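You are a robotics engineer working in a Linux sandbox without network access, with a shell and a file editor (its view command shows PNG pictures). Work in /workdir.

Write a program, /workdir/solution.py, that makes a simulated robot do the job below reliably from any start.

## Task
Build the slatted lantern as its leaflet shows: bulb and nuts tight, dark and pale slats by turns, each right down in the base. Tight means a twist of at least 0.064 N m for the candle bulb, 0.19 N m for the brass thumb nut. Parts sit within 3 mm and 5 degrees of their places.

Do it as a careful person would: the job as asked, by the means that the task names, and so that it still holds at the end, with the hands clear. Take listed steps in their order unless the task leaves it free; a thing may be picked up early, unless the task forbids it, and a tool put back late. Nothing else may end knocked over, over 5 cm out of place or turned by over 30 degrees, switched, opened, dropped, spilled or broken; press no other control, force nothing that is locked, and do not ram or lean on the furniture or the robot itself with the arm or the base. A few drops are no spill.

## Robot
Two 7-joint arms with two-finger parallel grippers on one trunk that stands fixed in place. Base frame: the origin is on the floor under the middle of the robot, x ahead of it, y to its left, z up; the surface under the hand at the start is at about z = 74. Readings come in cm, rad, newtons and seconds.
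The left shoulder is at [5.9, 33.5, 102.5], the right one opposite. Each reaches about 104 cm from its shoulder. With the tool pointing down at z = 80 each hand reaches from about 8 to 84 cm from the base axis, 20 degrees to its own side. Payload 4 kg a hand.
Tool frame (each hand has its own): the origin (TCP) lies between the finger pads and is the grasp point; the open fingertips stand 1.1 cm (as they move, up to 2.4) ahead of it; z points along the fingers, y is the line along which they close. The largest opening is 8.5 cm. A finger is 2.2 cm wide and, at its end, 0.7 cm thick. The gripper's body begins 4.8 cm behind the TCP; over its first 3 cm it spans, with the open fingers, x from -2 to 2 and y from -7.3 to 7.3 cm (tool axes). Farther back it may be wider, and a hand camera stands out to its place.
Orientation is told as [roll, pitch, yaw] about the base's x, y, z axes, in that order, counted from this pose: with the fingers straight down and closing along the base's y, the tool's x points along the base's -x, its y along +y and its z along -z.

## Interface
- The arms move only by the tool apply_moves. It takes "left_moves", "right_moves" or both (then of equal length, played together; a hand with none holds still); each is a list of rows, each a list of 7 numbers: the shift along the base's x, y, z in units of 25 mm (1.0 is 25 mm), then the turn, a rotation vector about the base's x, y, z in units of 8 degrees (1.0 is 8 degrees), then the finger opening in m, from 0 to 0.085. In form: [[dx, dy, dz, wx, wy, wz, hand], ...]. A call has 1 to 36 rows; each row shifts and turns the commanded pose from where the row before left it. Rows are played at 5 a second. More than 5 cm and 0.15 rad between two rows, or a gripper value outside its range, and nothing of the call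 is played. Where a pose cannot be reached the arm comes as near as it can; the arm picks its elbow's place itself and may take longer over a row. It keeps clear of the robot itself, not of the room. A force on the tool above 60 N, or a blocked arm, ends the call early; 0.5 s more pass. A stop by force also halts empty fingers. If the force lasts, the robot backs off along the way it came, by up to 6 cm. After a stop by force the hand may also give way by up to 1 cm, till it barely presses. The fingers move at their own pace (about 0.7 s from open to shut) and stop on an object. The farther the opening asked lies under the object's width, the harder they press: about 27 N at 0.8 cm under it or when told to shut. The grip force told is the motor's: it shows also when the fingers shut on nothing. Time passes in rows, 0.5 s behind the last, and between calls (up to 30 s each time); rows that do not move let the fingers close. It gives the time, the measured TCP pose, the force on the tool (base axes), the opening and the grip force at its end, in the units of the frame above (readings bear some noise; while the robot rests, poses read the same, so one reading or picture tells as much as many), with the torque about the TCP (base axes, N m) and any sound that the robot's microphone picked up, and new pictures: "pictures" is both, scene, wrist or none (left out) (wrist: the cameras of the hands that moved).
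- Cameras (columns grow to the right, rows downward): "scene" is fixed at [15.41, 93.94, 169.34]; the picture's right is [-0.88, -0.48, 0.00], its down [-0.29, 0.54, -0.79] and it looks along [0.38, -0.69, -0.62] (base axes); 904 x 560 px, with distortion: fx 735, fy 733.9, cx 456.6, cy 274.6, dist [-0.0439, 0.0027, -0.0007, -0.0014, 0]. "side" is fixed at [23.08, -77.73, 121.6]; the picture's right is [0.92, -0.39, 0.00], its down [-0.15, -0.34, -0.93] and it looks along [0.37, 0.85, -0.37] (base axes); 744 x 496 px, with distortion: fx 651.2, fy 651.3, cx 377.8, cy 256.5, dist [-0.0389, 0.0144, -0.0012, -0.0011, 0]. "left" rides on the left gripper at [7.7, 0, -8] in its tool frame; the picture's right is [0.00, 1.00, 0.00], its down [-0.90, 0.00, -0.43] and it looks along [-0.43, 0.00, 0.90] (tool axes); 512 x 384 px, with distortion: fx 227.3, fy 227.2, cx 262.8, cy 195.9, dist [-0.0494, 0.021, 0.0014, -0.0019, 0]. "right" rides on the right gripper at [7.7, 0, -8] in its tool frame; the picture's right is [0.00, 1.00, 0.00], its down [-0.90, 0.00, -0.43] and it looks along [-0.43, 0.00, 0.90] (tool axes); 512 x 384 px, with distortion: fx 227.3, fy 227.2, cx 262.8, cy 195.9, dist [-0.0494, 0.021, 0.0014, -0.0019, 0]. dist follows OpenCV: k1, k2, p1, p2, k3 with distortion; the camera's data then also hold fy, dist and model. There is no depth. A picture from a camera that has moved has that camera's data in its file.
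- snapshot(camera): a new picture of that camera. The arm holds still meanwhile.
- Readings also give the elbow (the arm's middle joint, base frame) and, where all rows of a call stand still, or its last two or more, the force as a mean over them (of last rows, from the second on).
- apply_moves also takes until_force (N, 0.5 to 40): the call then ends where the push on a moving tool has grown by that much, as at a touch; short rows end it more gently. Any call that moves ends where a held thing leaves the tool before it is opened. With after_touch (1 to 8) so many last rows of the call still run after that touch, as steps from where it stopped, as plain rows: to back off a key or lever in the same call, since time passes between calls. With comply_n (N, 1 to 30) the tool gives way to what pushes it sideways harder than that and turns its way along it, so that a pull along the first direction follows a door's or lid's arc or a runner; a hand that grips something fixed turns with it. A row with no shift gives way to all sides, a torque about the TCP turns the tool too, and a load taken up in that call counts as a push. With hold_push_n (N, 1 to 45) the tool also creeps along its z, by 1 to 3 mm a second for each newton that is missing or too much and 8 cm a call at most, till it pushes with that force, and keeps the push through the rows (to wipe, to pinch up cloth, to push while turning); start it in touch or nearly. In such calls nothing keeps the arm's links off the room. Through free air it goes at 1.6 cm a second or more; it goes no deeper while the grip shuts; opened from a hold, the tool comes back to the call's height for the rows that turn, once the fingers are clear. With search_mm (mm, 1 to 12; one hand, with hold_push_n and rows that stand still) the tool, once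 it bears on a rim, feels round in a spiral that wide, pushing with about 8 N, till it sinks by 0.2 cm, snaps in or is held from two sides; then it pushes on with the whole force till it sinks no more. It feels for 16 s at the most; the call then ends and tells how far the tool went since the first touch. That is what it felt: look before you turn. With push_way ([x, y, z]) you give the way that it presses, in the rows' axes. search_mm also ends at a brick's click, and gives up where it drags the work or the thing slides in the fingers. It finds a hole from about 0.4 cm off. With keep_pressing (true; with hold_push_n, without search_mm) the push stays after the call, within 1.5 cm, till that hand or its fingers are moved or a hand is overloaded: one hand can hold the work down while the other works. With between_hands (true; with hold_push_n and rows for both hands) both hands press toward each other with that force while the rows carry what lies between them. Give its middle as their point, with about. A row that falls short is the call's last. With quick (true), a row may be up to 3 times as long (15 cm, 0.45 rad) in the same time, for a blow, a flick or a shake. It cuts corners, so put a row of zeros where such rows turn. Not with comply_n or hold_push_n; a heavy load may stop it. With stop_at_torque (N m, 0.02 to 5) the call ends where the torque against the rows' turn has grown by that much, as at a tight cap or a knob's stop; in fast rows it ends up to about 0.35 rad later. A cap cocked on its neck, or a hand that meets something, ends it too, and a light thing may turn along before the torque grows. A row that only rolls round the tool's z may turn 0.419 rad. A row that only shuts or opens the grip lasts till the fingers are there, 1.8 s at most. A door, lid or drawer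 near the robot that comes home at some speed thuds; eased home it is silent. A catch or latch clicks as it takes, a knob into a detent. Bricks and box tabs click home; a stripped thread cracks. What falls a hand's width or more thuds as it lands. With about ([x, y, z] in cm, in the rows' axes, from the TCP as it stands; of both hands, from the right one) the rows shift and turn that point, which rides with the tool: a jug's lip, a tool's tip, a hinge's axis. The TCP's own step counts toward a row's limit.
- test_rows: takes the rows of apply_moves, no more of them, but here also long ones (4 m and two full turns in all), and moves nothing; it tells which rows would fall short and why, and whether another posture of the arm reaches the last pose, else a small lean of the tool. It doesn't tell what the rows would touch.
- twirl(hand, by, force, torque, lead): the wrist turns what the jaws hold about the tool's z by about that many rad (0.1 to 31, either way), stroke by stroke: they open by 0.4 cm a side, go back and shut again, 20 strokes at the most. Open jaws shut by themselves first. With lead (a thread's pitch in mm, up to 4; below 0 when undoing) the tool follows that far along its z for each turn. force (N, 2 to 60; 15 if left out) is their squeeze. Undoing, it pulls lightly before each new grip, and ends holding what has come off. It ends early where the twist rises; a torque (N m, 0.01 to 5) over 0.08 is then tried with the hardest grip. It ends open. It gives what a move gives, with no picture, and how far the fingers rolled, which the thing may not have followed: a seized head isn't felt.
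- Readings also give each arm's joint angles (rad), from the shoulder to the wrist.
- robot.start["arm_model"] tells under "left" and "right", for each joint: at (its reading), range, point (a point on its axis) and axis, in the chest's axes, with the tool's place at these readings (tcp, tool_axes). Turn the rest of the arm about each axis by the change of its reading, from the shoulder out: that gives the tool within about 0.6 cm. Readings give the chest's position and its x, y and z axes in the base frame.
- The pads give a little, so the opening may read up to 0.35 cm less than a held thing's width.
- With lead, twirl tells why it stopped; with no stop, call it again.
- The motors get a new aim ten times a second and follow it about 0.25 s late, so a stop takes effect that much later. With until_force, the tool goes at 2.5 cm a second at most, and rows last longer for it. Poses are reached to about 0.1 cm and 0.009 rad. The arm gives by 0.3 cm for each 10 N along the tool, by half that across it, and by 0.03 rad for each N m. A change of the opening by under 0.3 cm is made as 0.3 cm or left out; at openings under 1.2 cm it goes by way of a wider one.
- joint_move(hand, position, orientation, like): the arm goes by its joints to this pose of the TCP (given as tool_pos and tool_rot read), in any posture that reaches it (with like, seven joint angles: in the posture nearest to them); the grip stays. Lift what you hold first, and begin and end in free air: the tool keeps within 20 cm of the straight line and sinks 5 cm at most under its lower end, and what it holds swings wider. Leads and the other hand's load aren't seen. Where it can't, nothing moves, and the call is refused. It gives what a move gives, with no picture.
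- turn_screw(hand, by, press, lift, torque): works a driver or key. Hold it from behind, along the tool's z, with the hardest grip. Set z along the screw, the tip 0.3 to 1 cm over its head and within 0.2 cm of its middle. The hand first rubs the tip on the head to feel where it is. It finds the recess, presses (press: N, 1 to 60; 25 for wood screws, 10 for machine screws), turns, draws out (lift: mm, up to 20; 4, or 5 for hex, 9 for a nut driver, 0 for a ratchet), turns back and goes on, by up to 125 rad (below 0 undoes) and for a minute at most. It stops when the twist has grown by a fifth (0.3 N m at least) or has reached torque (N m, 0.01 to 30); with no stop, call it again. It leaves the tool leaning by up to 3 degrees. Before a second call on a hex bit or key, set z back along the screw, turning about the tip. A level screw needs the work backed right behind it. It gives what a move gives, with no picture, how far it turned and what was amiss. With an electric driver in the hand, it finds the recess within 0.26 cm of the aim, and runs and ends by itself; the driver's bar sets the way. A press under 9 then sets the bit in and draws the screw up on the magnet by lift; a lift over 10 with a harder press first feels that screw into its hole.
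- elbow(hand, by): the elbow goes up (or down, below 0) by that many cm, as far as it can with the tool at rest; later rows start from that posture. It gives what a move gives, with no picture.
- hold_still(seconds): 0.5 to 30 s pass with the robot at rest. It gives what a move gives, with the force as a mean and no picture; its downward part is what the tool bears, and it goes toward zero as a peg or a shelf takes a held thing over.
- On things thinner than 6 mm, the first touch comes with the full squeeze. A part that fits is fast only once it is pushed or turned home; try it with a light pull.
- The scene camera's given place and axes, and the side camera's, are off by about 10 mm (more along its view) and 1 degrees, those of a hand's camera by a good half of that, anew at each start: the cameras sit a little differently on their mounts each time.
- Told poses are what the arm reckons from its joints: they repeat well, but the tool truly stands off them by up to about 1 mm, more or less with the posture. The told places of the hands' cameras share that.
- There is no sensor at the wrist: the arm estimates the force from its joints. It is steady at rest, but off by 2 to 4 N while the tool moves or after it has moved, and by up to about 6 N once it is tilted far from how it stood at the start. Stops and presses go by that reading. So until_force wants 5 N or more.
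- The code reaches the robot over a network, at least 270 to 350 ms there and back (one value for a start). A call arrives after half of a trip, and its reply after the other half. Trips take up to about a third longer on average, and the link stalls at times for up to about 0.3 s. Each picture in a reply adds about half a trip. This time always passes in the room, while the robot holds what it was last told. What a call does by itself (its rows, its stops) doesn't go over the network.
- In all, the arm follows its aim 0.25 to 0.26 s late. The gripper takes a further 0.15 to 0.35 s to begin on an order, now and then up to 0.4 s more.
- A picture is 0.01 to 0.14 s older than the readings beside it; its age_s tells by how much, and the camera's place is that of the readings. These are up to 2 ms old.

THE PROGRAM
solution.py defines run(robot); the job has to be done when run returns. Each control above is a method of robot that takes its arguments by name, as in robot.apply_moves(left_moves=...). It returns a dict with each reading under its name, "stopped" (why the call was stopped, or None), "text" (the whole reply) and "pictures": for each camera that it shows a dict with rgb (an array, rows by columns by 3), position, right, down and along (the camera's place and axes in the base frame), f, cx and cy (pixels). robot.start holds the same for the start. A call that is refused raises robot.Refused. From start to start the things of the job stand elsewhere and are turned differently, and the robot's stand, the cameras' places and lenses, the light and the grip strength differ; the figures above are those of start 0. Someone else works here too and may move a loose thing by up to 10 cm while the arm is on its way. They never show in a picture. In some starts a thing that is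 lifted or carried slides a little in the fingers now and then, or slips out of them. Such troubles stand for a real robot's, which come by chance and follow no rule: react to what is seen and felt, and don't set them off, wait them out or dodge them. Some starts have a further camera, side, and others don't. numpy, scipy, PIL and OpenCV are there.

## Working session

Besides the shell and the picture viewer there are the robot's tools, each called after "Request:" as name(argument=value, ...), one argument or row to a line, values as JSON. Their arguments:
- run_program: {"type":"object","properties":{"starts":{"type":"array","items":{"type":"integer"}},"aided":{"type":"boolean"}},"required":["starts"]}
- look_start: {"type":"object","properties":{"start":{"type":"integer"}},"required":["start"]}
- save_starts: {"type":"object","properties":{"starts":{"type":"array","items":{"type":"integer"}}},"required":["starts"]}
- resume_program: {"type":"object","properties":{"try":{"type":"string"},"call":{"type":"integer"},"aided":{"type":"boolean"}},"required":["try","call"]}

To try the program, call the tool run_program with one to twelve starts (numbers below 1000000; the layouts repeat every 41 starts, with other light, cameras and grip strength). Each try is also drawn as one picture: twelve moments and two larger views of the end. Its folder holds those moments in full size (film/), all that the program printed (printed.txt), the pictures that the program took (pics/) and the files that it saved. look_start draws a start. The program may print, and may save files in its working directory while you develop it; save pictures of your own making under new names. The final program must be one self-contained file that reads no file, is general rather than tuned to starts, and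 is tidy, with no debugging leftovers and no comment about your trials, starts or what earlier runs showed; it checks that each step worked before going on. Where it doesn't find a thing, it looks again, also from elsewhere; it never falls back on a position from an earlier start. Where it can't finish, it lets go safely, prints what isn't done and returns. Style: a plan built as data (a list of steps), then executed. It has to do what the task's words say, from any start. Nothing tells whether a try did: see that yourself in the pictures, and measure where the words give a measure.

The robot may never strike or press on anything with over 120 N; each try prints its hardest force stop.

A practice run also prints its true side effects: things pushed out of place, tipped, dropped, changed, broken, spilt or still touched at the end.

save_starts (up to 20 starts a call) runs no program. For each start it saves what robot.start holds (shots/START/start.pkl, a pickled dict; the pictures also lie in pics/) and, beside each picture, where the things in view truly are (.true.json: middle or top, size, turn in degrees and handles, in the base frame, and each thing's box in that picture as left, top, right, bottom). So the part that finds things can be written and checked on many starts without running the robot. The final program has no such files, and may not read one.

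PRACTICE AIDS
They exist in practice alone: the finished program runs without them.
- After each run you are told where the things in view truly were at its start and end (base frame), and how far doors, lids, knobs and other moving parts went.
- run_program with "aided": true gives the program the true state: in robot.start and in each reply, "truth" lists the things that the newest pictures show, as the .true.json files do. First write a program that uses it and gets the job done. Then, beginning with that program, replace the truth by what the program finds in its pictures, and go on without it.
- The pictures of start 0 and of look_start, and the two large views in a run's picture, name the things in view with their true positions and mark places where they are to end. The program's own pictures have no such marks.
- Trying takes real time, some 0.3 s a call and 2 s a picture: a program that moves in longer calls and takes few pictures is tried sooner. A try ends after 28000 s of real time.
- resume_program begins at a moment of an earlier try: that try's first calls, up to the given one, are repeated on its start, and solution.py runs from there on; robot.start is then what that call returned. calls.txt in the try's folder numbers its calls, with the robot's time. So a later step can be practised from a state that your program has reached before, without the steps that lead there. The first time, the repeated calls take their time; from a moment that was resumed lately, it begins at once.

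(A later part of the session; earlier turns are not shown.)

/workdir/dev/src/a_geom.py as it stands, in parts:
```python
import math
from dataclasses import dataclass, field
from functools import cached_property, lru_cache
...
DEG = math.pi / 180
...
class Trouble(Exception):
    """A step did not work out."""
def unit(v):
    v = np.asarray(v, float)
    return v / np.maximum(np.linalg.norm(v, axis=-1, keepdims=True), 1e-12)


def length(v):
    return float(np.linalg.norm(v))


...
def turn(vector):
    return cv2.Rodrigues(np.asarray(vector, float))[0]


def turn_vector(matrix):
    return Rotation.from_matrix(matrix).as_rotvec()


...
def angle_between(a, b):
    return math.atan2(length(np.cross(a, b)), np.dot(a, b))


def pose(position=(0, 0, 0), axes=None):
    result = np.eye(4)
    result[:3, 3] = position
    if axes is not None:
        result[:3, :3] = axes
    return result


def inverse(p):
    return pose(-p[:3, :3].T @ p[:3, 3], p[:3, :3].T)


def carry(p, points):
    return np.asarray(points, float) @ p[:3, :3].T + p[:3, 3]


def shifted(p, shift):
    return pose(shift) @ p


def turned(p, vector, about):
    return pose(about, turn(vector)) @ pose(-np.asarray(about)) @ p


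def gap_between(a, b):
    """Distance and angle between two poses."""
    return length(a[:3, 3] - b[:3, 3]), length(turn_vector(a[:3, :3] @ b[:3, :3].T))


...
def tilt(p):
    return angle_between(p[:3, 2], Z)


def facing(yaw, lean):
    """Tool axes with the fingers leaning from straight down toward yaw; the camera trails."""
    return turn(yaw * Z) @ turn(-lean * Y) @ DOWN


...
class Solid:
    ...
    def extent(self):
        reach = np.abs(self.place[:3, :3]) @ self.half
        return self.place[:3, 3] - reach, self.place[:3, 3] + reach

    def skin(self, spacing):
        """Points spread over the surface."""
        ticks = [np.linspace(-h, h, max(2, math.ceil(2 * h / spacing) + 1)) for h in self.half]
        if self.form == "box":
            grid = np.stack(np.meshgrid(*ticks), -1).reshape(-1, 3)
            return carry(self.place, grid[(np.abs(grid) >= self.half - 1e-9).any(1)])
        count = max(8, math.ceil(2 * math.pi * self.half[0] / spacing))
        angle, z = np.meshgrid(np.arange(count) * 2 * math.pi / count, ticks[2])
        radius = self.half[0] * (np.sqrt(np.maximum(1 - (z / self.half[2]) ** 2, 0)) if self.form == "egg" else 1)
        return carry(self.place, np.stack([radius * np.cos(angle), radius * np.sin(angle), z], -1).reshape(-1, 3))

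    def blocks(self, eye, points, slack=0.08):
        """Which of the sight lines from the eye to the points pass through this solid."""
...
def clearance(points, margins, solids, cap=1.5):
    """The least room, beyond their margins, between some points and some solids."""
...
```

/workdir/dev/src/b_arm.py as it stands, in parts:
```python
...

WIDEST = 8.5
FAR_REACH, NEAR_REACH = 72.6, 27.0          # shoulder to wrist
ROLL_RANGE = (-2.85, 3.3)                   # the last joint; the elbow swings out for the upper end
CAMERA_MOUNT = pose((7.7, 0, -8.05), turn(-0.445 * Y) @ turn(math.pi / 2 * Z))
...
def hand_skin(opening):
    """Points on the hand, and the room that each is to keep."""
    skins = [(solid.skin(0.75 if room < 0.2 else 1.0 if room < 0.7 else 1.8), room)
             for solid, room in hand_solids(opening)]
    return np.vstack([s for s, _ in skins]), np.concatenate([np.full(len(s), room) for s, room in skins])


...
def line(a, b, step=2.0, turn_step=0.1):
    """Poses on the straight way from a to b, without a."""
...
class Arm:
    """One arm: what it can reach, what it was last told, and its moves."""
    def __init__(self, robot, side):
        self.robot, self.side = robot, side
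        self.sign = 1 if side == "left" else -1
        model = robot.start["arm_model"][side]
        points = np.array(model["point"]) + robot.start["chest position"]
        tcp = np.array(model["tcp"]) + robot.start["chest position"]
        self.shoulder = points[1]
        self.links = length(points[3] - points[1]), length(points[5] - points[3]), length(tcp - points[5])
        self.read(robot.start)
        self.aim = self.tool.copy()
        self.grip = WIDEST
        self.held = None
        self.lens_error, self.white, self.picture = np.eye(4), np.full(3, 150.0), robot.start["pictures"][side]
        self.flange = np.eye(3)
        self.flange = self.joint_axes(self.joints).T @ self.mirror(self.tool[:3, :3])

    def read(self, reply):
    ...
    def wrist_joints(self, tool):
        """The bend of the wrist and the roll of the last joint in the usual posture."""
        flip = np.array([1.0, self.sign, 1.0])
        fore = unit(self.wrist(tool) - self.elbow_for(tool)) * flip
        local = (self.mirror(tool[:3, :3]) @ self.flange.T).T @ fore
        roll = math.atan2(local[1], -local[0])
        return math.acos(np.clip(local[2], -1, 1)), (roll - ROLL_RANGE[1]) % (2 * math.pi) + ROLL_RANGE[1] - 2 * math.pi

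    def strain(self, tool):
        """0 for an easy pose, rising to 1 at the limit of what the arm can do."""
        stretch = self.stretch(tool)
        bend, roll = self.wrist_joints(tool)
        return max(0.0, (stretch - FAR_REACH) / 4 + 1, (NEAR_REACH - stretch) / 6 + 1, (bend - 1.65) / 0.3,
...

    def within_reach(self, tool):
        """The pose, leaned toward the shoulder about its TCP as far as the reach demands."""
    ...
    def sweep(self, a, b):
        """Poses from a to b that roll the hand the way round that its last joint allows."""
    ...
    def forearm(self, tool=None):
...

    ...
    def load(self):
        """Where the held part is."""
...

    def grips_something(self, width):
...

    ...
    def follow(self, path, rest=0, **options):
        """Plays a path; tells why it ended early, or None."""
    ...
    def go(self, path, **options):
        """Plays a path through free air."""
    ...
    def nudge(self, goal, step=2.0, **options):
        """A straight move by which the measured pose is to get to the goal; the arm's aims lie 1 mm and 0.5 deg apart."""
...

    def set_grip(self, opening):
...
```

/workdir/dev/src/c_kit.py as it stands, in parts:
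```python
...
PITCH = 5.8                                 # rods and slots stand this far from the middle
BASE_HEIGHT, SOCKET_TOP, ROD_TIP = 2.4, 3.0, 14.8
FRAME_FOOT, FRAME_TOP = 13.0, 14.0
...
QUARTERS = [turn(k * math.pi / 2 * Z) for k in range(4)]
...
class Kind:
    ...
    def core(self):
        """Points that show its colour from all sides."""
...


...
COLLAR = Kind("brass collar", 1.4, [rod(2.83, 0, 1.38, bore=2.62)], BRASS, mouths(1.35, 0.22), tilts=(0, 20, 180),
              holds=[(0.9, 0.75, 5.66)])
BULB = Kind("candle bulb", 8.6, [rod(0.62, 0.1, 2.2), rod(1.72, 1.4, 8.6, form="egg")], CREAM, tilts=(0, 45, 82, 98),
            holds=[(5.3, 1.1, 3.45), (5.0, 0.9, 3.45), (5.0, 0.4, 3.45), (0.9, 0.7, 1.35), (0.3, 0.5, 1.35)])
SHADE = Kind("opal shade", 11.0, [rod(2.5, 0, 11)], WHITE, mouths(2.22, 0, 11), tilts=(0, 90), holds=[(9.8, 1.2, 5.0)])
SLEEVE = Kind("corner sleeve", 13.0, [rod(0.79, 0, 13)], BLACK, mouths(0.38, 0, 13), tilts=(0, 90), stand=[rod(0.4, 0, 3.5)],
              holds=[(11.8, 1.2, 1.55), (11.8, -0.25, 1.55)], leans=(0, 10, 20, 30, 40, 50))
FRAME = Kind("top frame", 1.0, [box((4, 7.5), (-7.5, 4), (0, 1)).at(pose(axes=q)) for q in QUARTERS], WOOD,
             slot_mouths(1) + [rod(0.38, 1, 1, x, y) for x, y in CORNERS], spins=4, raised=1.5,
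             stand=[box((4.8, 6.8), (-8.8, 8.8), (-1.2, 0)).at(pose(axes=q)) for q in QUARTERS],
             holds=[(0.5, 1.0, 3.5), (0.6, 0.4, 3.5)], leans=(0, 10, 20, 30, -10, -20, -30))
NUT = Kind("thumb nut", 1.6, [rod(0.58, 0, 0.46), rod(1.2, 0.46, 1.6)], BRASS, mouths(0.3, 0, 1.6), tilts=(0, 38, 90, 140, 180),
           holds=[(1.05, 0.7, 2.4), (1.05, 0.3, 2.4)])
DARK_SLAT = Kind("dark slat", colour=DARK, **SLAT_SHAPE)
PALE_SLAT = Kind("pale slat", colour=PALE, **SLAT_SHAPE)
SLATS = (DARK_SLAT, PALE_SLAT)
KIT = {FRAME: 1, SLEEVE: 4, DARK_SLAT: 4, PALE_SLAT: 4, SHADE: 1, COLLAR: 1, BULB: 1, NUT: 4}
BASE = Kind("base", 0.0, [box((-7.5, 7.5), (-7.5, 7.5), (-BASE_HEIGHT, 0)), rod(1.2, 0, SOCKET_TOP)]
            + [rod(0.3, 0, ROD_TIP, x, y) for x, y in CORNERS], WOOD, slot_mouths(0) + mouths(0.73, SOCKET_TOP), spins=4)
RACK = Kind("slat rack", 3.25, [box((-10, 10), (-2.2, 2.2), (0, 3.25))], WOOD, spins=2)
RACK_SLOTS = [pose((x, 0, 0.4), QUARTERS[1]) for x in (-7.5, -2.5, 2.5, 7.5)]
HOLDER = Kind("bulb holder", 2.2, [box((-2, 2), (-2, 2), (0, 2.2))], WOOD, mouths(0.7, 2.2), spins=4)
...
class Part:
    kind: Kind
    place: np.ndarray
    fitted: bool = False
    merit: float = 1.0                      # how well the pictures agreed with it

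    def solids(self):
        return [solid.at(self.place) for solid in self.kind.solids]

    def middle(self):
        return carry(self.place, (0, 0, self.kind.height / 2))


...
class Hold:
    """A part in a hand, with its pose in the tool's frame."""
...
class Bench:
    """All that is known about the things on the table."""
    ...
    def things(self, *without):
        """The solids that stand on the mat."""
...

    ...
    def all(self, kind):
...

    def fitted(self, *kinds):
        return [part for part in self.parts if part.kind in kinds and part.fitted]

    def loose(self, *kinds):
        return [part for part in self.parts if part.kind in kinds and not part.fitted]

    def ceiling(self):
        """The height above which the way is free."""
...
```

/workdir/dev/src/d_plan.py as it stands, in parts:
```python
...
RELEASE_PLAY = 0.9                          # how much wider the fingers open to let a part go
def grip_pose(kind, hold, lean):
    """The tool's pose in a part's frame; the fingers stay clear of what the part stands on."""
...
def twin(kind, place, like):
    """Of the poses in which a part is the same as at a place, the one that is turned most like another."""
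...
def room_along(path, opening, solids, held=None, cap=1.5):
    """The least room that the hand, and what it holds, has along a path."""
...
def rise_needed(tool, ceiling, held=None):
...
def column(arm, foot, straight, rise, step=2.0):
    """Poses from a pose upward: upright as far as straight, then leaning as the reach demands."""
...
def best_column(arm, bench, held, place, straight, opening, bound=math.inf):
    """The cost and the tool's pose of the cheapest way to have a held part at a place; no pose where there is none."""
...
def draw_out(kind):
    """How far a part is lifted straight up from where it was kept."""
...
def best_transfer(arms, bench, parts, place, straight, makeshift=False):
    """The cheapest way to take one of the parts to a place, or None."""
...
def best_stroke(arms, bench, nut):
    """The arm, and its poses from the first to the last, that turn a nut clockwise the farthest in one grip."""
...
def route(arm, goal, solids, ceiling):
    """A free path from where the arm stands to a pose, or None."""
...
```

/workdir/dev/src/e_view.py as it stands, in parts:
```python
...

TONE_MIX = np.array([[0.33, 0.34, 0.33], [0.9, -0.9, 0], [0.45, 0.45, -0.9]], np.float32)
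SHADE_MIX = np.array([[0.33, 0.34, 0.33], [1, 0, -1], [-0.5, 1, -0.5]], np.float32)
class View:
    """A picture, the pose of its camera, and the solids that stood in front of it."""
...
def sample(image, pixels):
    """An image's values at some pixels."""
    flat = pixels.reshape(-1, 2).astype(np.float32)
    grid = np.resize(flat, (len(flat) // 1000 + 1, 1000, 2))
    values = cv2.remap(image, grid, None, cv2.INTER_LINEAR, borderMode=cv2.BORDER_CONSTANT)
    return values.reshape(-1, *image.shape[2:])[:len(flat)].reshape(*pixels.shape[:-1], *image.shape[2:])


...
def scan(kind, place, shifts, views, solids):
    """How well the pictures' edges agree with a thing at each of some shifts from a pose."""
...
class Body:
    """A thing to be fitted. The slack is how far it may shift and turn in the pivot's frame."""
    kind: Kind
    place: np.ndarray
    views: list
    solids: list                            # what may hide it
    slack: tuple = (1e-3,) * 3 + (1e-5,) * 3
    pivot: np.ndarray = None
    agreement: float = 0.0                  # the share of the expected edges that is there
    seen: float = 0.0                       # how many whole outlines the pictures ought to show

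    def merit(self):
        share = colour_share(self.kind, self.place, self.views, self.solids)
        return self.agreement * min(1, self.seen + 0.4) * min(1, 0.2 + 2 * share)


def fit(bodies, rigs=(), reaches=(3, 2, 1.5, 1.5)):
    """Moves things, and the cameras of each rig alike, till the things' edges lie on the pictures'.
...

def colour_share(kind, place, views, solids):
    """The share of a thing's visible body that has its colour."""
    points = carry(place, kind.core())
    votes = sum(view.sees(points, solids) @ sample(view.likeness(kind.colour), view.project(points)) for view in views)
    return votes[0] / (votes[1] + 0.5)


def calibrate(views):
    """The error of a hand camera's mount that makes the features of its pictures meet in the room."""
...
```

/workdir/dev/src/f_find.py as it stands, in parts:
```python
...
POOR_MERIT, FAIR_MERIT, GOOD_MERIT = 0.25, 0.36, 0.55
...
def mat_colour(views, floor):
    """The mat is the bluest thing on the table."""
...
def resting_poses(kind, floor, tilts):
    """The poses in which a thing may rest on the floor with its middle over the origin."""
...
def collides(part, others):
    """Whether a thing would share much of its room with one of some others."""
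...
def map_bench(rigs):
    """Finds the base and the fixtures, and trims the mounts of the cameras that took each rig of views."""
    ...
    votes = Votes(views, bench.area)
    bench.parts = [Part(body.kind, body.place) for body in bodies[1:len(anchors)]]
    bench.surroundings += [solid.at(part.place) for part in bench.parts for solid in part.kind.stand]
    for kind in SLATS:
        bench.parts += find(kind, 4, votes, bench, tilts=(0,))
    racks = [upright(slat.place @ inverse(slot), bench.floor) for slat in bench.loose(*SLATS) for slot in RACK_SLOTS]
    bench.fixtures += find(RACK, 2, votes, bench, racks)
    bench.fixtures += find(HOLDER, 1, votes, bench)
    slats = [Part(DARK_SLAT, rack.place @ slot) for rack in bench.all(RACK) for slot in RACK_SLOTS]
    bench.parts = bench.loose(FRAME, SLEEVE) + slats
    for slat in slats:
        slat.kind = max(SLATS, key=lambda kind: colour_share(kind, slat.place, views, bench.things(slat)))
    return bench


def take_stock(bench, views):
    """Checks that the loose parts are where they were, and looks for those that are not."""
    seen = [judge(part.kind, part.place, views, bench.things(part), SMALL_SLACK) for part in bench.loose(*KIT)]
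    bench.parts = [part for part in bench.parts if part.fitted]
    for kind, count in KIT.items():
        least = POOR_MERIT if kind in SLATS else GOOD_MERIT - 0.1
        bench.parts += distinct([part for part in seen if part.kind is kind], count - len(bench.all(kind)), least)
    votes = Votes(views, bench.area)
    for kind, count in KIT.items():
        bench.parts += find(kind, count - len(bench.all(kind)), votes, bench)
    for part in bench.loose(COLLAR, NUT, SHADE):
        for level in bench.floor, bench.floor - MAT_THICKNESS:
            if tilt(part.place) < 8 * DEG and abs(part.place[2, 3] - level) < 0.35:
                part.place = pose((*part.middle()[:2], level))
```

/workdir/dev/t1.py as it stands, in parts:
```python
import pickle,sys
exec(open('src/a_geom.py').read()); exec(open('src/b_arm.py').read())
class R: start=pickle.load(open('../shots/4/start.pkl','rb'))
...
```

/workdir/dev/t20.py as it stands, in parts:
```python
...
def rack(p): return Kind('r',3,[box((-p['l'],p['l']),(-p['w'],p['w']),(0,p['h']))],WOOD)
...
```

```bash
cd /workdir/dev; python - <<'E'
import re
def sub(f,a,b,n=1):
    s=open(f).read(); assert s.count(a)>=1,(f,a); open(f,'w').write(s.replace(a,b) if n==0 else s.replace(a,b,n))
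sub('src/a_geom.py','from dataclasses import dataclass, field','from dataclasses import dataclass, field, replace')
sub('src/c_kit.py','''    fitted: bool = False
    merit: float = 1.0                      # how well the pictures agreed with it
''','''    merit: float = 1.0                      # how well the pictures agreed with it
    seat: np.ndarray = None                 # where it belongs, once it is there for good
''')
sub('src/c_kit.py','part.kind in kinds and part.fitted]','part.kind in kinds and part.seat is not None]')
sub('src/c_kit.py','part.kind in kinds and not part.fitted]','part.kind in kinds and part.seat is None]')
sub('src/f_find.py','bench.parts = [part for part in bench.parts if part.fitted]','bench.parts = bench.fitted(*KIT)')
sub('src/f_find.py','''    slats = [Part(DARK_SLAT''','''    for fixture in bench.fixtures:
        fixture.seat = fixture.place
    slats = [Part(DARK_SLAT''')
sub('src/e_view.py','''def colour_share(''','''def refit(body, shifts, swings=((0, 0, 0),)):
    """Fits a thing that has most likely stayed, but may have moved by one of some shifts and swings in its pivot's frame."""
    pivot, rough = pose(carry(body.place, body.kind.height / 2 * Z)) if body.pivot is None else body.pivot, []
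    shifts = shifts @ pivot[:3, :3].T
    for swing in swings:
        place = turned(body.place, pivot[:3, :3] @ swing, pivot[:3, 3])
        scores = scan(body.kind, place, shifts, body.views, body.solids)
        rough.append((scores.max(), shifted(place, shifts[scores.argmax()])))
    rival = replace(body, place=max(rough, key=lambda item: item[0])[1])
    for each in body, rival:
        fit([each], reaches=(5, 3, 2, 1.5))
    return rival if rival.merit() > 1.05 * body.merit() + 0.02 else body


def grid(x, y, z, step):
    """Shifts up to a bound along each axis."""
    return np.array(list(product(*(np.arange(-bound, bound + step / 2, step) for bound in (x, y, z)))))


def colour_share(''')
sub('src/e_view.py','''    grid = np.resize(flat, (len(flat) // 1000 + 1, 1000, 2))
    values = cv2.remap(image, grid,''','''    table = np.resize(flat, (len(flat) // 1000 + 1, 1000, 2))
    values = cv2.remap(image, table,''')
sub('src/a_geom.py','''            grid = np.stack(np.meshgrid(*ticks), -1).reshape(-1, 3)
            return carry(self.place, grid[(np.abs(grid) >= self.half - 1e-9).any(1)])''','''            points = np.stack(np.meshgrid(*ticks), -1).reshape(-1, 3)
            return carry(self.place, points[(np.abs(points) >= self.half - 1e-9).any(1)])''')
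E
cat >> src/d_plan.py <<'E'


def room_between(arm, tools, other, other_tool):
    """The least room between one arm at some poses and the other at one."""
    points = np.vstack([carry(other_tool, hand_skin(WIDEST)[0][::2]), other.forearm(other_tool).skin(4)])
    return clearance(points, 0.5, [solid for tool in tools for solid in arm.solids(tool)], 4)


def best_lookout(arm, bench, worker, tools, held):
    """The pose from which the idle hand best sees a part that the other holds at some poses."""
    kind, solids = held.part.kind, bench.solids(held.part)
    places = [tool @ held.offset for tool in (tools[0], tools[-1])]
    target = np.mean([carry(place, (0, 0, 0.3 * kind.height)) for place in places], 0)
    scenes = [(carry(place, kind.core()), worker.solids(tool, held.width) + bench.things(held.part))
              for place, tool in zip(places, (tools[0], tools[-1]))]

    def worth(tool):
        eye, along = (tool @ CAMERA_MOUNT)[:3, [3, 2]].T
        sight = unit(target - eye)
        if arm.strain(tool) > 0.9 or angle_between(sight, along) > 22 * DEG or length(target - eye) > 34:
            return 0.0
        shares = [1 - np.any([solid.blocks(eye, points, -0.1) for solid in screens], 0).mean() for points, screens in scenes]
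        return (0.1 + 0.3 * shares[0] + 0.6 * shares[1]) * (0.4 + min(abs(sight @ tools[0][:3, 1]), 0.7)) * (2 - length(target - eye) / 60)

    options = [(1.25 * worth(arm.tool), arm.tool)]
    for yaw, lean, distance in product(range(0, 360, 15), (20, 35), (24, 30)):
        camera = pose(axes=facing(yaw * DEG, lean * DEG)) @ CAMERA_MOUNT
        tool = pose(target - distance * camera[:3, 2], camera[:3, :3]) @ inverse(CAMERA_MOUNT)
        options.append((worth(tool) * (1 - 0.15 * arm.strain(tool) - 0.02 * abs(arm.wrist_joints(tool)[1] - arm.joints[6])), tool))
    for value, tool in sorted(options, key=lambda option: -option[0]):
        if value > 0 and room_along([tool], WIDEST, solids) > 1.2 and room_between(worker, tools[::3] + tools[-1:], arm, tool) > 2.5:
            return tool
    return None
E
cat > src/g_cell.py <<'E'


# ----------------------------------------------------------------------------------------------
# The robot at its bench: getting about with two arms, and looking
# ----------------------------------------------------------------------------------------------

# The left hand's outlooks over the table: position, yaw, and lean ahead and outward in degrees.
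OUTLOOKS = [((56, 44, 109), 0, (0, -20)), ((66, 30, 107), 75, (15, -12)), ((63, 38, 108), 150, (20, 0)),
            ((63, 15, 108), 180, (25, 0)), ((66, 6, 107), 100, (20, -25)), ((60, 2, 108), 30, (12, -10)),
            ((56, 24, 109), -25, (-8, 0))]
OUTLOOK_SHIFTS = [(0, 0, 0), (-5, 4, -1), (-3, -5, 1)]
VIEW_SLACK = (0.12, 0.12, 0.12, 0.004, 0.004, 0.004)
SEATED_SLACK = (0.08, 0.08, 0.03, 0.002, 0.002, 0.008)
HELD_SLACK = (0.3, 0.15, 0.3, 0.02, 0.05, 0.02)
SLIDES, SWINGS = grid(1.2, 0, 1.5, 0.1), grid(0, 20 * DEG, 0, 2.5 * DEG)


class Cell:
    """Both arms, and what they know about the bench."""

    def __init__(self, robot):
        self.robot, self.bench, self.surveys = robot, None, 0
        self.arms = Arm(robot, "left"), Arm(robot, "right")

    def other(self, arm):
        return self.arms[arm is self.arms[0]]

    def carrier(self):
        return next((arm for arm in self.arms if arm.held), None)

    # Getting about

    def way(self, arm, goal):
        solids = self.bench.solids(arm.held and arm.held.part) + self.other(arm).solids()
        return route(arm, goal, solids, self.bench.ceiling())

    def park(self, arm):
        goal = pose((40, arm.sign * 42, 104), facing(arm.sign * 20 * DEG, 10 * DEG))
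        if length(goal[:3, 3] - arm.tool[:3, 3]) > 1:
            path = self.way(arm, goal)
            if path is None:
                raise Trouble(f"the {arm.side} arm has no way back")
            arm.go(path)

    def travel(self, arm, poses):
        """Takes a hand to the last of some poses; the other arm makes way for all of them."""
        other = self.other(arm)
        path = room_between(arm, poses[::3] + poses[-1:], other, other.tool) > 2 and self.way(arm, poses[-1])
        if not path:
            self.park(other)
            path = self.way(arm, poses[-1])
        if not path:
            raise Trouble(f"there is no free way for the {arm.side} hand")
        arm.go(path)

    def watch(self, worker, tools, held):
        """Sends the idle hand's camera to where it sees the work."""
        arm = self.other(worker)
        arm.grip = WIDEST
        lookout = best_lookout(arm, self.bench, worker, tools, held)
        if lookout is not None and lookout is not arm.tool:
            arm.go(self.way(arm, lookout))

    def move_both(self, paths):
        rows = [arm.rows(path) for arm, path in zip(self.arms, paths)]
        count = max(map(len, rows))
        rows = [own + arm.rows([], count - len(own)) for arm, own in zip(self.arms, rows)]
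        for first in range(0, count, 36):
            reply = self.robot.apply_moves(left_moves=rows[0][first:first + 36], right_moves=rows[1][first:first + 36])
            for arm in self.arms:
                arm.read(reply)
                arm.aim = arm.tool.copy()
            if reply["stopped"]:
                raise Trouble(f"the arms stopped: {reply['stopped']}")

    # Looking

    def look(self, arm):
        picture = self.robot.snapshot(camera=arm.side)["pictures"][arm.side]
        view = View(picture, arm.lens_error, arm.solids()[:FINGER_SOLIDS] + self.other(arm).solids())
        view.white = arm.white
        return view

    def survey(self):
        """Sweeps both empty hands' cameras over the table and finds the loose parts."""
        shift, rigs = OUTLOOK_SHIFTS[self.surveys % len(OUTLOOK_SHIFTS)], ([], [])
        self.surveys += 1
        for outlooks in zip(OUTLOOKS, OUTLOOKS[::-1]):
            goals = []
            for arm, (position, yaw, (ahead, outward)) in zip(self.arms, outlooks):
                axes = turn(DEG * np.cross((ahead, arm.sign * outward, 0), Z)) @ facing(arm.sign * yaw * DEG, 0)
                goals.append(arm.within_reach(pose(np.multiply(position, (1, arm.sign, 1)) + shift, axes)))
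                arm.grip = WIDEST
            if self.bench and not rigs[0]:
                for arm, goal in zip(self.arms, goals):
                    self.travel(arm, [goal])
            else:
                self.move_both([arm.sweep(arm.tool, goal) or [] for arm, goal in zip(self.arms, goals)])
            for arm, rig in zip(self.arms, rigs):
                rig.append(self.look(arm))
        if self.bench is None:
            self.learn_cameras(rigs)
        take_stock(self.bench, rigs[0] + rigs[1])

    def learn_cameras(self, rigs):
        for arm, rig in zip(self.arms, rigs):
            error = calibrate(rig)
            for view in rig:
                view.place = view.told @ error
            arm.white = mat_colour(rig, Bench.floor)
            for view in rig:
                view.white = arm.white
        self.bench = map_bench(rigs)
        for arm, rig in zip(self.arms, rigs):
            arm.lens_error = inverse(rig[0].told) @ rig[0].place

    def sight(self, part, arms, slack, pivot, shifts, swings=((0, 0, 0),)):
        """Measures where a part is against the things that stand firm, and tells how well it was seen."""
        bench, views = self.bench, [self.look(arm) for arm in arms]
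        body = refit(Body(part.kind, part.place, views, bench.things(part), slack, pivot), shifts, swings)
        marks = [mark for mark in bench.fixtures + bench.fitted(COLLAR, SLEEVE, FRAME) if mark is not part and len(views) > 1
                 and (mark.kind is not RACK or length(mark.middle() - part.middle()) < 20)]
        part.place = body.place
        bodies = [Body(mark.kind, mark.seat, views, bench.things(mark), FIXED if mark.kind is BASE else SEATED_SLACK) for mark in marks]
        if bodies:
            fit([body, *bodies], [([view], VIEW_SLACK) for view in views])
        for thing, fitted in zip([part, *marks], [body, *bodies]):
            thing.place = fitted.place
        return body

    def sight_held(self, arm, both=True):
        """Measures how a part sits in the hand, and tells how far its foot was from where it was thought."""
        part = arm.held.part
        thought = part.place = arm.load()
        self.sight(part, self.arms if both else [arm], HELD_SLACK, arm.tool, SLIDES, SWINGS)
        arm.held.offset = inverse(arm.tool) @ part.place
        return length(part.place[:3, 3] - thought[:3, 3])
E
cat > src/h_steps.py <<'E'


# ----------------------------------------------------------------------------------------------
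# Taking, placing and tightening
# ----------------------------------------------------------------------------------------------

SQUEEZE = 0.9                               # how far under a part's width the fingers are sent
NUT_TWIST, BULB_TWIST = 0.24, 0.1           # N m; a margin above what counts as tight
BULB_TRAVEL, NUT_TRAVEL = 0.9, 0.46         # from the thread's start to tight


@dataclass
class Seat:
    """Where a kind of part is to rest."""
    kind: Kind
    place: np.ndarray                       # in the lantern's frame
    gate: float                             # the height above it at which the part is lined up
    guide: Kind = None                      # what it goes into, where that has some play

    def goal(self, bench):
        place = bench.lantern @ self.place
        guide = min(bench.all(self.guide), key=lambda part: length(part.middle() - place[:3, 3]), default=None)
        if guide is None:
            return place
        mouth = np.array([*place[:2, 3], guide.middle()[2]])
        shift = (carry(guide.place @ inverse(guide.seat), mouth) - mouth) * (1, 1, 0)
        if guide.kind is FRAME:
            return turned(place, np.cross(Z, shift) / FRAME_TOP, carry(place, 1.5 * Z))
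        return shifted(place, shift)

    def occupant(self, bench):
        foot = self.goal(bench)[:3, 3]
        return next((part for part in bench.all(self.kind) if length(part.place[:3, 3] - foot) < 1.2 and tilt(part.place) < 15 * DEG), None)


def close_in(cell, arm, held, tool, opening):
    """Brings the open hand down round a part and follows it by sight; tells the hand's pose."""
    bench, part = cell.bench, held.part
    top = carry(part.place, part.kind.skin())[:, 2].max()
    near = rise_needed(tool, top + 1.2)
    arm.grip = opening
    rise = rise_needed(tool, bench.ceiling())
    cell.travel(arm, column(arm, tool, min(near, draw_out(part.kind)), rise))
    for height in (rise, near) if rise > near + 6 else (rise,):
        arm.go([p for p in column(arm, tool, min(near, draw_out(part.kind)), rise)[::-1] if height <= p[2, 3] - tool[2, 3] + 1e-6 < arm.tool[2, 3] - tool[2, 3] - 0.5])
        before = part.place
        body = cell.sight(part, [arm], (0.15, 0.15, 0.03, 0.01, 0.01, 0.01), None, grid(1.5, 1.5, 0, 0.15))
        if body.merit() < POOR_MERIT and body.seen > 0.3:
            raise Trouble(f"the {part.kind.name} is not where it was")
        tool = twin(part.kind, part.place, tool @ held.offset) @ inverse(held.offset)
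    arm.go([p for p in column(arm, tool, min(near, draw_out(part.kind)), rise)[::-1] if near - 1e-6 <= p[2, 3] - tool[2, 3] < arm.tool[2, 3] - tool[2, 3] - 0.5])
    if arm.nudge(tool, 1.0, until_force=12):
        raise Trouble(f"the {arm.side} hand met something at the {part.kind.name}")
    if np.abs(arm.tool[:3, 3] - tool[:3, 3]).max() > 0.12:
        arm.nudge(tool)
    return tool


def pick(cell, transfer):
    arm, held = transfer.arm, transfer.held
    close_in(cell, arm, held, transfer.pick, transfer.opening)
    arm.set_grip(held.width - SQUEEZE)
    if not arm.grips_something(held.width):
        raise Trouble(f"the {arm.side} hand did not get hold of the {held.part.kind.name}")
    offset = inverse(arm.tool) @ twin(held.part.kind, held.part.place, arm.tool @ held.offset)
    arm.held = Hold(held.part, pose((offset[0, 3], held.offset[1, 3], offset[2, 3]), held.offset[:3, :3]), held.width)
    arm.go(column(arm, arm.tool, draw_out(held.part.kind), rise_needed(arm.tool, cell.bench.ceiling(), arm.held))[1:])


def steer(arm, goal):
    """Brings the held part's foot over a pose, and its axes onto it, by the arm's readings."""
    kind = arm.held.part.kind
    least = max(0.35 * DEG, 0.06 / np.ptp(kind.skin(), axis=0).max())
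    for count in range(5):
        place = arm.load()
        swing = turn_vector(twin(kind, goal, place)[:3, :3] @ place[:3, :3].T)
        swing *= (np.abs(swing) > least) & (count < 2)
        if not swing.any() and (np.abs(goal[:3, 3] - place[:3, 3]) < (0.06, 0.06, 0.2)).all():
            return
        why = arm.nudge(pose(goal[:3, 3], turn(swing) @ place[:3, :3]) @ inverse(arm.held.offset))
        if why:
            raise Trouble(f"the {arm.side} arm stopped: {why}")


def lower(arm, goal, force):
    """Lowers the held part till it bears, gently at first; tells how far it is short of a pose."""
    way = goal[:3, 2] if tilt(goal) < 3 * DEG else Z
    depth = arm.load()[2, 3] - goal[2, 3] + 0.3
    steps = np.concatenate([np.arange(0.25, min(depth, 1.2), 0.25), np.arange(1.5, depth, 0.55), [depth]])
    arm.follow([shifted(arm.aim, -step * way) for step in steps], until_force=force)
    if not arm.grips_something(arm.held.width):
        raise Trouble(f"the {arm.held.part.kind.name} slipped out of the {arm.side} hand")
    return arm.load()[2, 3] - goal[2, 3]


def above(goal, height):
    return shifted(goal, height * (goal[:3, 2] if tilt(goal) < 3 * DEG else Z))


def bring_over(cell, arm, seat):
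    """Carries the held part to the gate above its seat."""
    bench, held = cell.bench, arm.held
    for _ in range(3):
        tool = best_column(arm, bench, held, seat.goal(bench), seat.gate, held.width + RELEASE_PLAY)[1]
        if tool is None:
            raise Trouble(f"the {seat.kind.name} cannot be put in its place as it is held")
        path = column(arm, tool, seat.gate, rise_needed(tool, bench.ceiling(), held))
        cell.travel(arm, path)
        if cell.sight_held(arm, both=False) < 0.4:
            break
    low = [p for p in path if p[2, 3] - tool[2, 3] < seat.gate + 0.01]
    cell.watch(arm, low, held)
    arm.go(path[len(low) - 1:-1][::-1])


def insert(cell, arm, seat):
    """Lines the held part up by sight and lowers it till it is home; where it catches, it is eased and tried again."""
    bench, home = cell.bench, 0.18 if seat.kind is NUT else 0.25
    for _ in range(3):
        cell.sight_held(arm)
        goal = above(seat.goal(bench), seat.gate)
        miss = length(goal[:2, 3] - arm.load()[:2, 3])
        steer(arm, goal)
        if miss < 0.3:
            break
    for count, aside in enumerate([(0, 0), (0, 0), None, (0.12, 0), (-0.12, 0), (0, 0.12), (0, -0.12), None]):
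        if aside is None:
            arm.follow([], rest=2, hold_push_n=10, search_mm=4, push_way=[0, 0, -1])
            arm.aim = arm.tool.copy()
        elif count:
            steer(arm, shifted(above(seat.goal(bench), min(short + 0.6, seat.gate)), (*aside, 0)))
        lower(arm, seat.goal(bench), 8 if count < 1 else 11)
        cell.sight_held(arm)
        short = arm.load()[2, 3] - seat.goal(bench)[2, 3]
        if short < home:
            return
    raise Trouble(f"the {seat.kind.name} does not go into its place")


def withdraw(cell, arm):
    """Lets go of what the hand holds, and rises."""
    if arm.squeeze > 3:
        arm.set_grip(arm.opening + RELEASE_PLAY)
    arm.held = None
    arm.go(column(arm, arm.tool, 2.0, rise_needed(arm.tool, cell.bench.ceiling()))[1:])


def confirm(cell, part, goal):
    """Looks whether a part rests at a pose."""
    part.place = twin(part.kind, goal, part.place)
    body = cell.sight(part, cell.arms, (0.15, 0.15, 0.3, 0.02, 0.02, 0.02), None, grid(0, 0, 2.0, 0.1))
    goal = twin(part.kind, goal, part.place)
    distance = length(part.middle() - carry(goal, part.kind.height / 2 * Z))
    if body.merit() < POOR_MERIT or distance > 0.28 or gap_between(goal, part.place)[1] > 4.5 * DEG:
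        part.seat = None
        raise Trouble(f"the {part.kind.name} is not seen in its place")
    part.seat = goal


def free_spots(bench, parts):
    """The roomiest spots on the mat's near part, left and right of the base."""
    spots = grid(9, 26, 0, 1.0) + bench.lantern[:3, 3] * (1, 1, 0) + (-4, 0, bench.floor + 1)
    room = np.min([solid.distance(spots) - 0.1 * (solid.extent()[1][2] - bench.floor) for solid in bench.things(*parts)], 0)
    sides = spots[:, 1] < bench.lantern[1, 3], spots[:, 1] > bench.lantern[1, 3]
    return [spots[np.argmax(np.where(side, room, -9))] * (1, 1, 0) for side in sides]


def stopovers(bench, part):
    """Seats at which a part may be set down to be taken anew, the upright ones first."""
    kind = part.kind
    if kind is BULB:
        places = [(holder.place @ pose(0.3 * Z), HOLDER) for holder in bench.all(HOLDER)]
    elif kind in SLATS:
        places = [(rack.place @ slot, RACK) for rack in bench.all(RACK) for slot in RACK_SLOTS]
    else:
        places = []
    for tilts in ((0,),) * (not places) + ((98 if kind is BULB else 90,),):
        poses = list(resting_poses(kind, bench.floor, tilts))
        places += [(shifted(place, spot), None) for spot in free_spots(bench, [part]) for place in poses[::len(poses) // 8 + 1]]
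    others = [other for other in bench.parts if other is not part]
    return [Seat(kind, inverse(bench.lantern) @ place, draw_out(kind) + 0.5 if guide else 1.5, guide)
            for place, guide in places if not collides(Part(kind, place), others)]


def set_down(cell, arm, seat):
    bring_over(cell, arm, seat)
    insert(cell, arm, seat)
    withdraw(cell, arm)


def fetch(cell, seat):
    """Takes up a loose part so that it can go into a seat, if need be by way of stopovers."""
    bench, goal = cell.bench, seat.goal(cell.bench)
    for _ in range(3):
        parts = bench.loose(seat.kind)
        if not parts:
            raise Trouble(f"no {seat.kind.name} is in sight")
        transfer = best_transfer(cell.arms, bench, parts, goal, seat.gate)
        if transfer is None and seat.kind is not BULB:
            transfer = best_transfer(cell.arms, bench, parts, goal, seat.gate, makeshift=True)
        if transfer:
            return pick(cell, transfer)
        restage(cell, parts[0], seat)
    raise Trouble(f"no {seat.kind.name} can be taken to its place")


def restage(cell, part, seat):
    """Moves a part to a stopover from which it can go on."""
    bench, start = cell.bench, part.place
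    stops = stopovers(bench, part)
    onward = [seat] + [stop for stop in stops if tilt(stop.place) < DEG][:2]
    for stop in stops:
        transfer = best_transfer(cell.arms, bench, [part], stop.goal(bench), stop.gate, makeshift=True)
        part.place = stop.goal(bench)
        leads_on = transfer and any(best_transfer(cell.arms, bench, [part], other.goal(bench), other.gate, other is not seat)
                                    for other in (onward[:1] if tilt(stop.place) < DEG else onward[1:]))
        part.place = start
        if leads_on:
            pick(cell, transfer)
            return set_down(cell, transfer.arm, stop)
    raise Trouble(f"the {part.kind.name} cannot be taken as it lies")


def mount(cell, seat):
    """Puts a part into its seat. The bulb stays in the hand, to be screwed in."""
    part = None if cell.carrier() else seat.occupant(cell.bench)
    if part is None:
        if not cell.carrier():
            fetch(cell, seat)
        arm = cell.carrier()
        part = arm.held.part
        bring_over(cell, arm, seat)
        insert(cell, arm, seat)
        if seat.kind is BULB:
            return
        withdraw(cell, arm)
    confirm(cell, part, seat.goal(cell.bench))


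def screw_bulb(cell, seat):
    bench, hold = cell.bench, BULB.holds[0]
    arm, bulb = cell.carrier(), bench.all(BULB)[0]
    held = Hold(bulb, inverse(grip_pose(BULB, hold, 0)), hold[2])
    if arm is None or angle_between(arm.tool[:3, 2], -Z) > 3 * DEG or length(arm.tool[:2, 3] - bench.lantern[:2, 3]) > 0.25:
        if arm:
            withdraw(cell, arm)
        options = [(*best_column(arm, bench, held, seat.goal(bench), 2.0, hold[2] + 1.8), arm) for arm in cell.arms]
        _, tool, arm = min(options, key=lambda option: option[0])
        if tool is None:
            raise Trouble("the bulb is out of reach")
        close_in(cell, arm, held, tool, hold[2] + 1.8)
    arm.held, firm = None, False
    for _ in range(5):
        arm.read(cell.robot.twirl(hand=arm.side, by=24, force=15, torque=BULB_TWIST, lead=2.8))
        firm = "torque asked for" in arm.reply["text"] and arm.reply["fingers rolled"] < 1.0
        if firm:
            break
    arm.aim, arm.grip = arm.tool.copy(), arm.opening
    withdraw(cell, arm)
    confirm(cell, bulb, above(seat.goal(bench), -BULB_TRAVEL))
    if not firm:
        raise Trouble("the bulb does not get tight")


def twist_at(arm, nut):
    """The twist about a nut's axis that the resting hand feels."""
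    arm.read(arm.robot.hold_still(seconds=0.5))
    return (arm.torque + np.cross((arm.tool[:3, 3] - nut.middle()) / 100, arm.force))[2]


def screw_nut(cell, seat):
    """Runs a nut down stroke by stroke with a grip that slips before it does harm, then tightens it in small steps."""
    bench, width = cell.bench, NUT.holds[0][2]
    nut, goal = seat.occupant(bench), above(seat.goal(bench), -NUT_TRAVEL)
    if nut is None:
        raise Trouble("the nut is not on its rod")
    seen, nut.place = nut.place, above(goal, 0.2)
    arm, stroke = best_stroke(cell.arms, bench, nut)
    nut.place = seen
    if arm is None:
        raise Trouble("the nut is out of reach")
    arm.grip = width + RELEASE_PLAY
    path = column(arm, stroke[0], 2.0, rise_needed(stroke[0], bench.ceiling()))
    cell.travel(arm, path + stroke[::2] + path[-1:])
    arm.go(path[2:-1][::-1])
    if arm.nudge(stroke[0], 1.0, until_force=12):
        raise Trouble(f"the {arm.side} hand met something at the nut")
    arm.nudge(stroke[0])
    stroke = [shifted(p, arm.aim[:3, 3] - stroke[0][:3, 3] - 0.004 * k * Z) for k, p in enumerate(stroke)]

    def turn_back():
        at = np.argmin([gap_between(p, arm.tool)[1] for p in stroke])
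        arm.grip = width + RELEASE_PLAY
        arm.follow([arm.aim] + stroke[at::-1])

    for _ in range(math.ceil(60 / (15 * DEG * len(stroke)))):
        arm.grip = width - 0.25
        why = arm.follow([arm.aim] + stroke[1:], stop_at_torque=0.33)
        turn_back()
        if why and tighten(arm, nut, stroke):
            break
        turn_back()
    else:
        raise Trouble("the nut does not get tight")
    withdraw(cell, arm)
    confirm(cell, nut, goal)


def tighten(arm, nut, stroke):
    """Turns a nut on in small steps; tells whether it bore the twist that is asked for. The fingers end open."""
    width = NUT.holds[0][2]
    free = twist_at(arm, nut)
    arm.set_grip(width - SQUEEZE)
    twist = 0.0
    for tool in [p for a, b in zip(stroke[:5], stroke[1:]) for p in line(a, b, 1, 0.07)]:
        arm.follow([tool])
        if arm.torque[2] - free > NUT_TWIST:
            twist = twist_at(arm, nut)
            if twist - free > NUT_TWIST + 0.03:
                break
    arm.set_grip(width + RELEASE_PLAY)
    return twist - free > NUT_TWIST and twist - twist_at(arm, nut) > NUT_TWIST
E
cat > src/i_run.py <<'E'


# ----------------------------------------------------------------------------------------------
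# The plan, in the leaflet's order, and its execution
# ----------------------------------------------------------------------------------------------

ATTEMPTS = 4


@dataclass
class Step:
    title: str
    action: callable
    seat: Seat = None


def find_parts(cell, _):
    if cell.bench is None:
        cell.survey()
    missing = [kind.name for kind, count in KIT.items() if len(cell.bench.all(kind)) < count]
    if missing and cell.surveys < 2:
        raise Trouble(f"not found: {', '.join(missing)}")


def clear_hands(cell, _):
    for arm in cell.arms:
        cell.park(arm)


def make_plan():
    corners = {"far left": (1, 1), "far right": (1, -1), "near left": (-1, 1), "near right": (-1, -1)}
    sides = {"far": QUARTERS[0], "left": QUARTERS[1], "right": QUARTERS[3], "near": QUARTERS[2]}
    socket = Seat(BULB, pose(2.0 * Z), 1.6)
    nuts = {name: Seat(NUT, pose((*PITCH * np.array(way), FRAME_TOP + NUT_TRAVEL)), 0.85) for name, way in corners.items()}
    plan = [Step("find the parts", find_parts),
            Step("collar over the socket", mount, Seat(COLLAR, pose(), 3.6)),
            Step("bulb into the socket", mount, socket),
            Step("screw the bulb tight", screw_bulb, socket),
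            Step("shade into the collar", mount, Seat(SHADE, pose(0.25 * Z), 10.2, COLLAR))]
    plan += [Step(f"sleeve onto the {name} rod", mount, Seat(SLEEVE, pose((*PITCH * np.array(way), 0)), ROD_TIP + 0.5))
             for name, way in corners.items()]
    plan += [Step("frame onto the rods", mount, Seat(FRAME, pose(FRAME_FOOT * Z), 2.4))]
    for name, seat in nuts.items():
        plan += [Step(f"nut onto the {name} rod", mount, seat), Step(f"screw the {name} nut tight", screw_nut, seat)]
    plan += [Step(f"{kind.name} into the {name} side", mount, Seat(kind, pose(axes=axes) @ pose((PITCH, y, -1.5), QUARTERS[1]), 16.1, FRAME))
             for kind, y in ((DARK_SLAT, -1.9), (PALE_SLAT, 1.9)) for name, axes in sides.items()]
    return plan + [Step("hands clear", clear_hands)]


def recover(cell):
    """Gets the hands into free air after a step went wrong, and takes stock anew."""
    for arm in cell.arms if cell.bench else ():
        if arm.held and arm.grips_something(arm.held.width):
            arm.go(column(arm, arm.tool, 2.0, rise_needed(arm.tool, cell.bench.ceiling(), arm.held))[1:])
        else:
            withdraw(cell, arm)
    if cell.carrier():
        cell.park(cell.other(cell.carrier()))
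    else:
        cell.survey()


def carry_out(cell, step):
    """Tries a step a few times; tells whether it worked."""
    for attempt in range(ATTEMPTS):
        try:
            if attempt:
                recover(cell)
            step.action(cell, step.seat)
            return True
        except (Trouble, cell.robot.Refused) as trouble:
            print(f"{step.title}: {trouble}")
    return False


def put_away(cell, _):
    """Sets down what a hand still holds."""
    arm = cell.carrier()
    if arm:
        opening = arm.held.width + RELEASE_PLAY
        for stop in stopovers(cell.bench, arm.held.part):
            if best_column(arm, cell.bench, arm.held, stop.goal(cell.bench), stop.gate, opening)[1] is not None:
                return set_down(cell, arm, stop)
        raise Trouble(f"there is no place to set the {arm.held.part.kind.name} down")


def run(robot):
    cell, plan = Cell(robot), make_plan()
    for number, step in enumerate(plan):
        if not carry_out(cell, step):
            if cell.bench:
                carry_out(cell, Step("let go", put_away))
                carry_out(cell, plan[-1])
            print("Not done:", "; ".join(left.title for left in plan[number:]))
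            return
    print("The lantern is built.")
E
python - <<'E'
def sub(f,a,b):
    s=open(f).read(); assert s.count(a)>=1,(f,a); open(f,'w').write(s.replace(a,b,1))
sub('/workdir/dev/src/b_arm.py','WIDEST = 8.5\n','WIDEST = 8.5\nFINGER_SOLIDS = 14                          # so many of the hand\'s solids lie ahead of its camera\n')
sub('/workdir/dev/src/e_view.py','slack: tuple = (1e-3,) * 3 + (1e-5,) * 3','slack: tuple = FIXED')
sub('/workdir/dev/src/e_view.py','TONE_MIX =','FIXED = (1e-3,) * 3 + (1e-5,) * 3\nTONE_MIX =')
sub('/workdir/dev/src/b_arm.py','self.lens_error, self.white, self.picture = np.eye(4), np.full(3, 150.0), robot.start["pictures"][side]','self.lens_error, self.white = np.eye(4), np.full(3, 150.0)')
E
grep -rn "fingers rolled" ../runs/00[78]*/log.txt ../runs/00[78]*/printed.txt | head -5; grep -n "rolled" *.py | head
```

```text
(no output)
```

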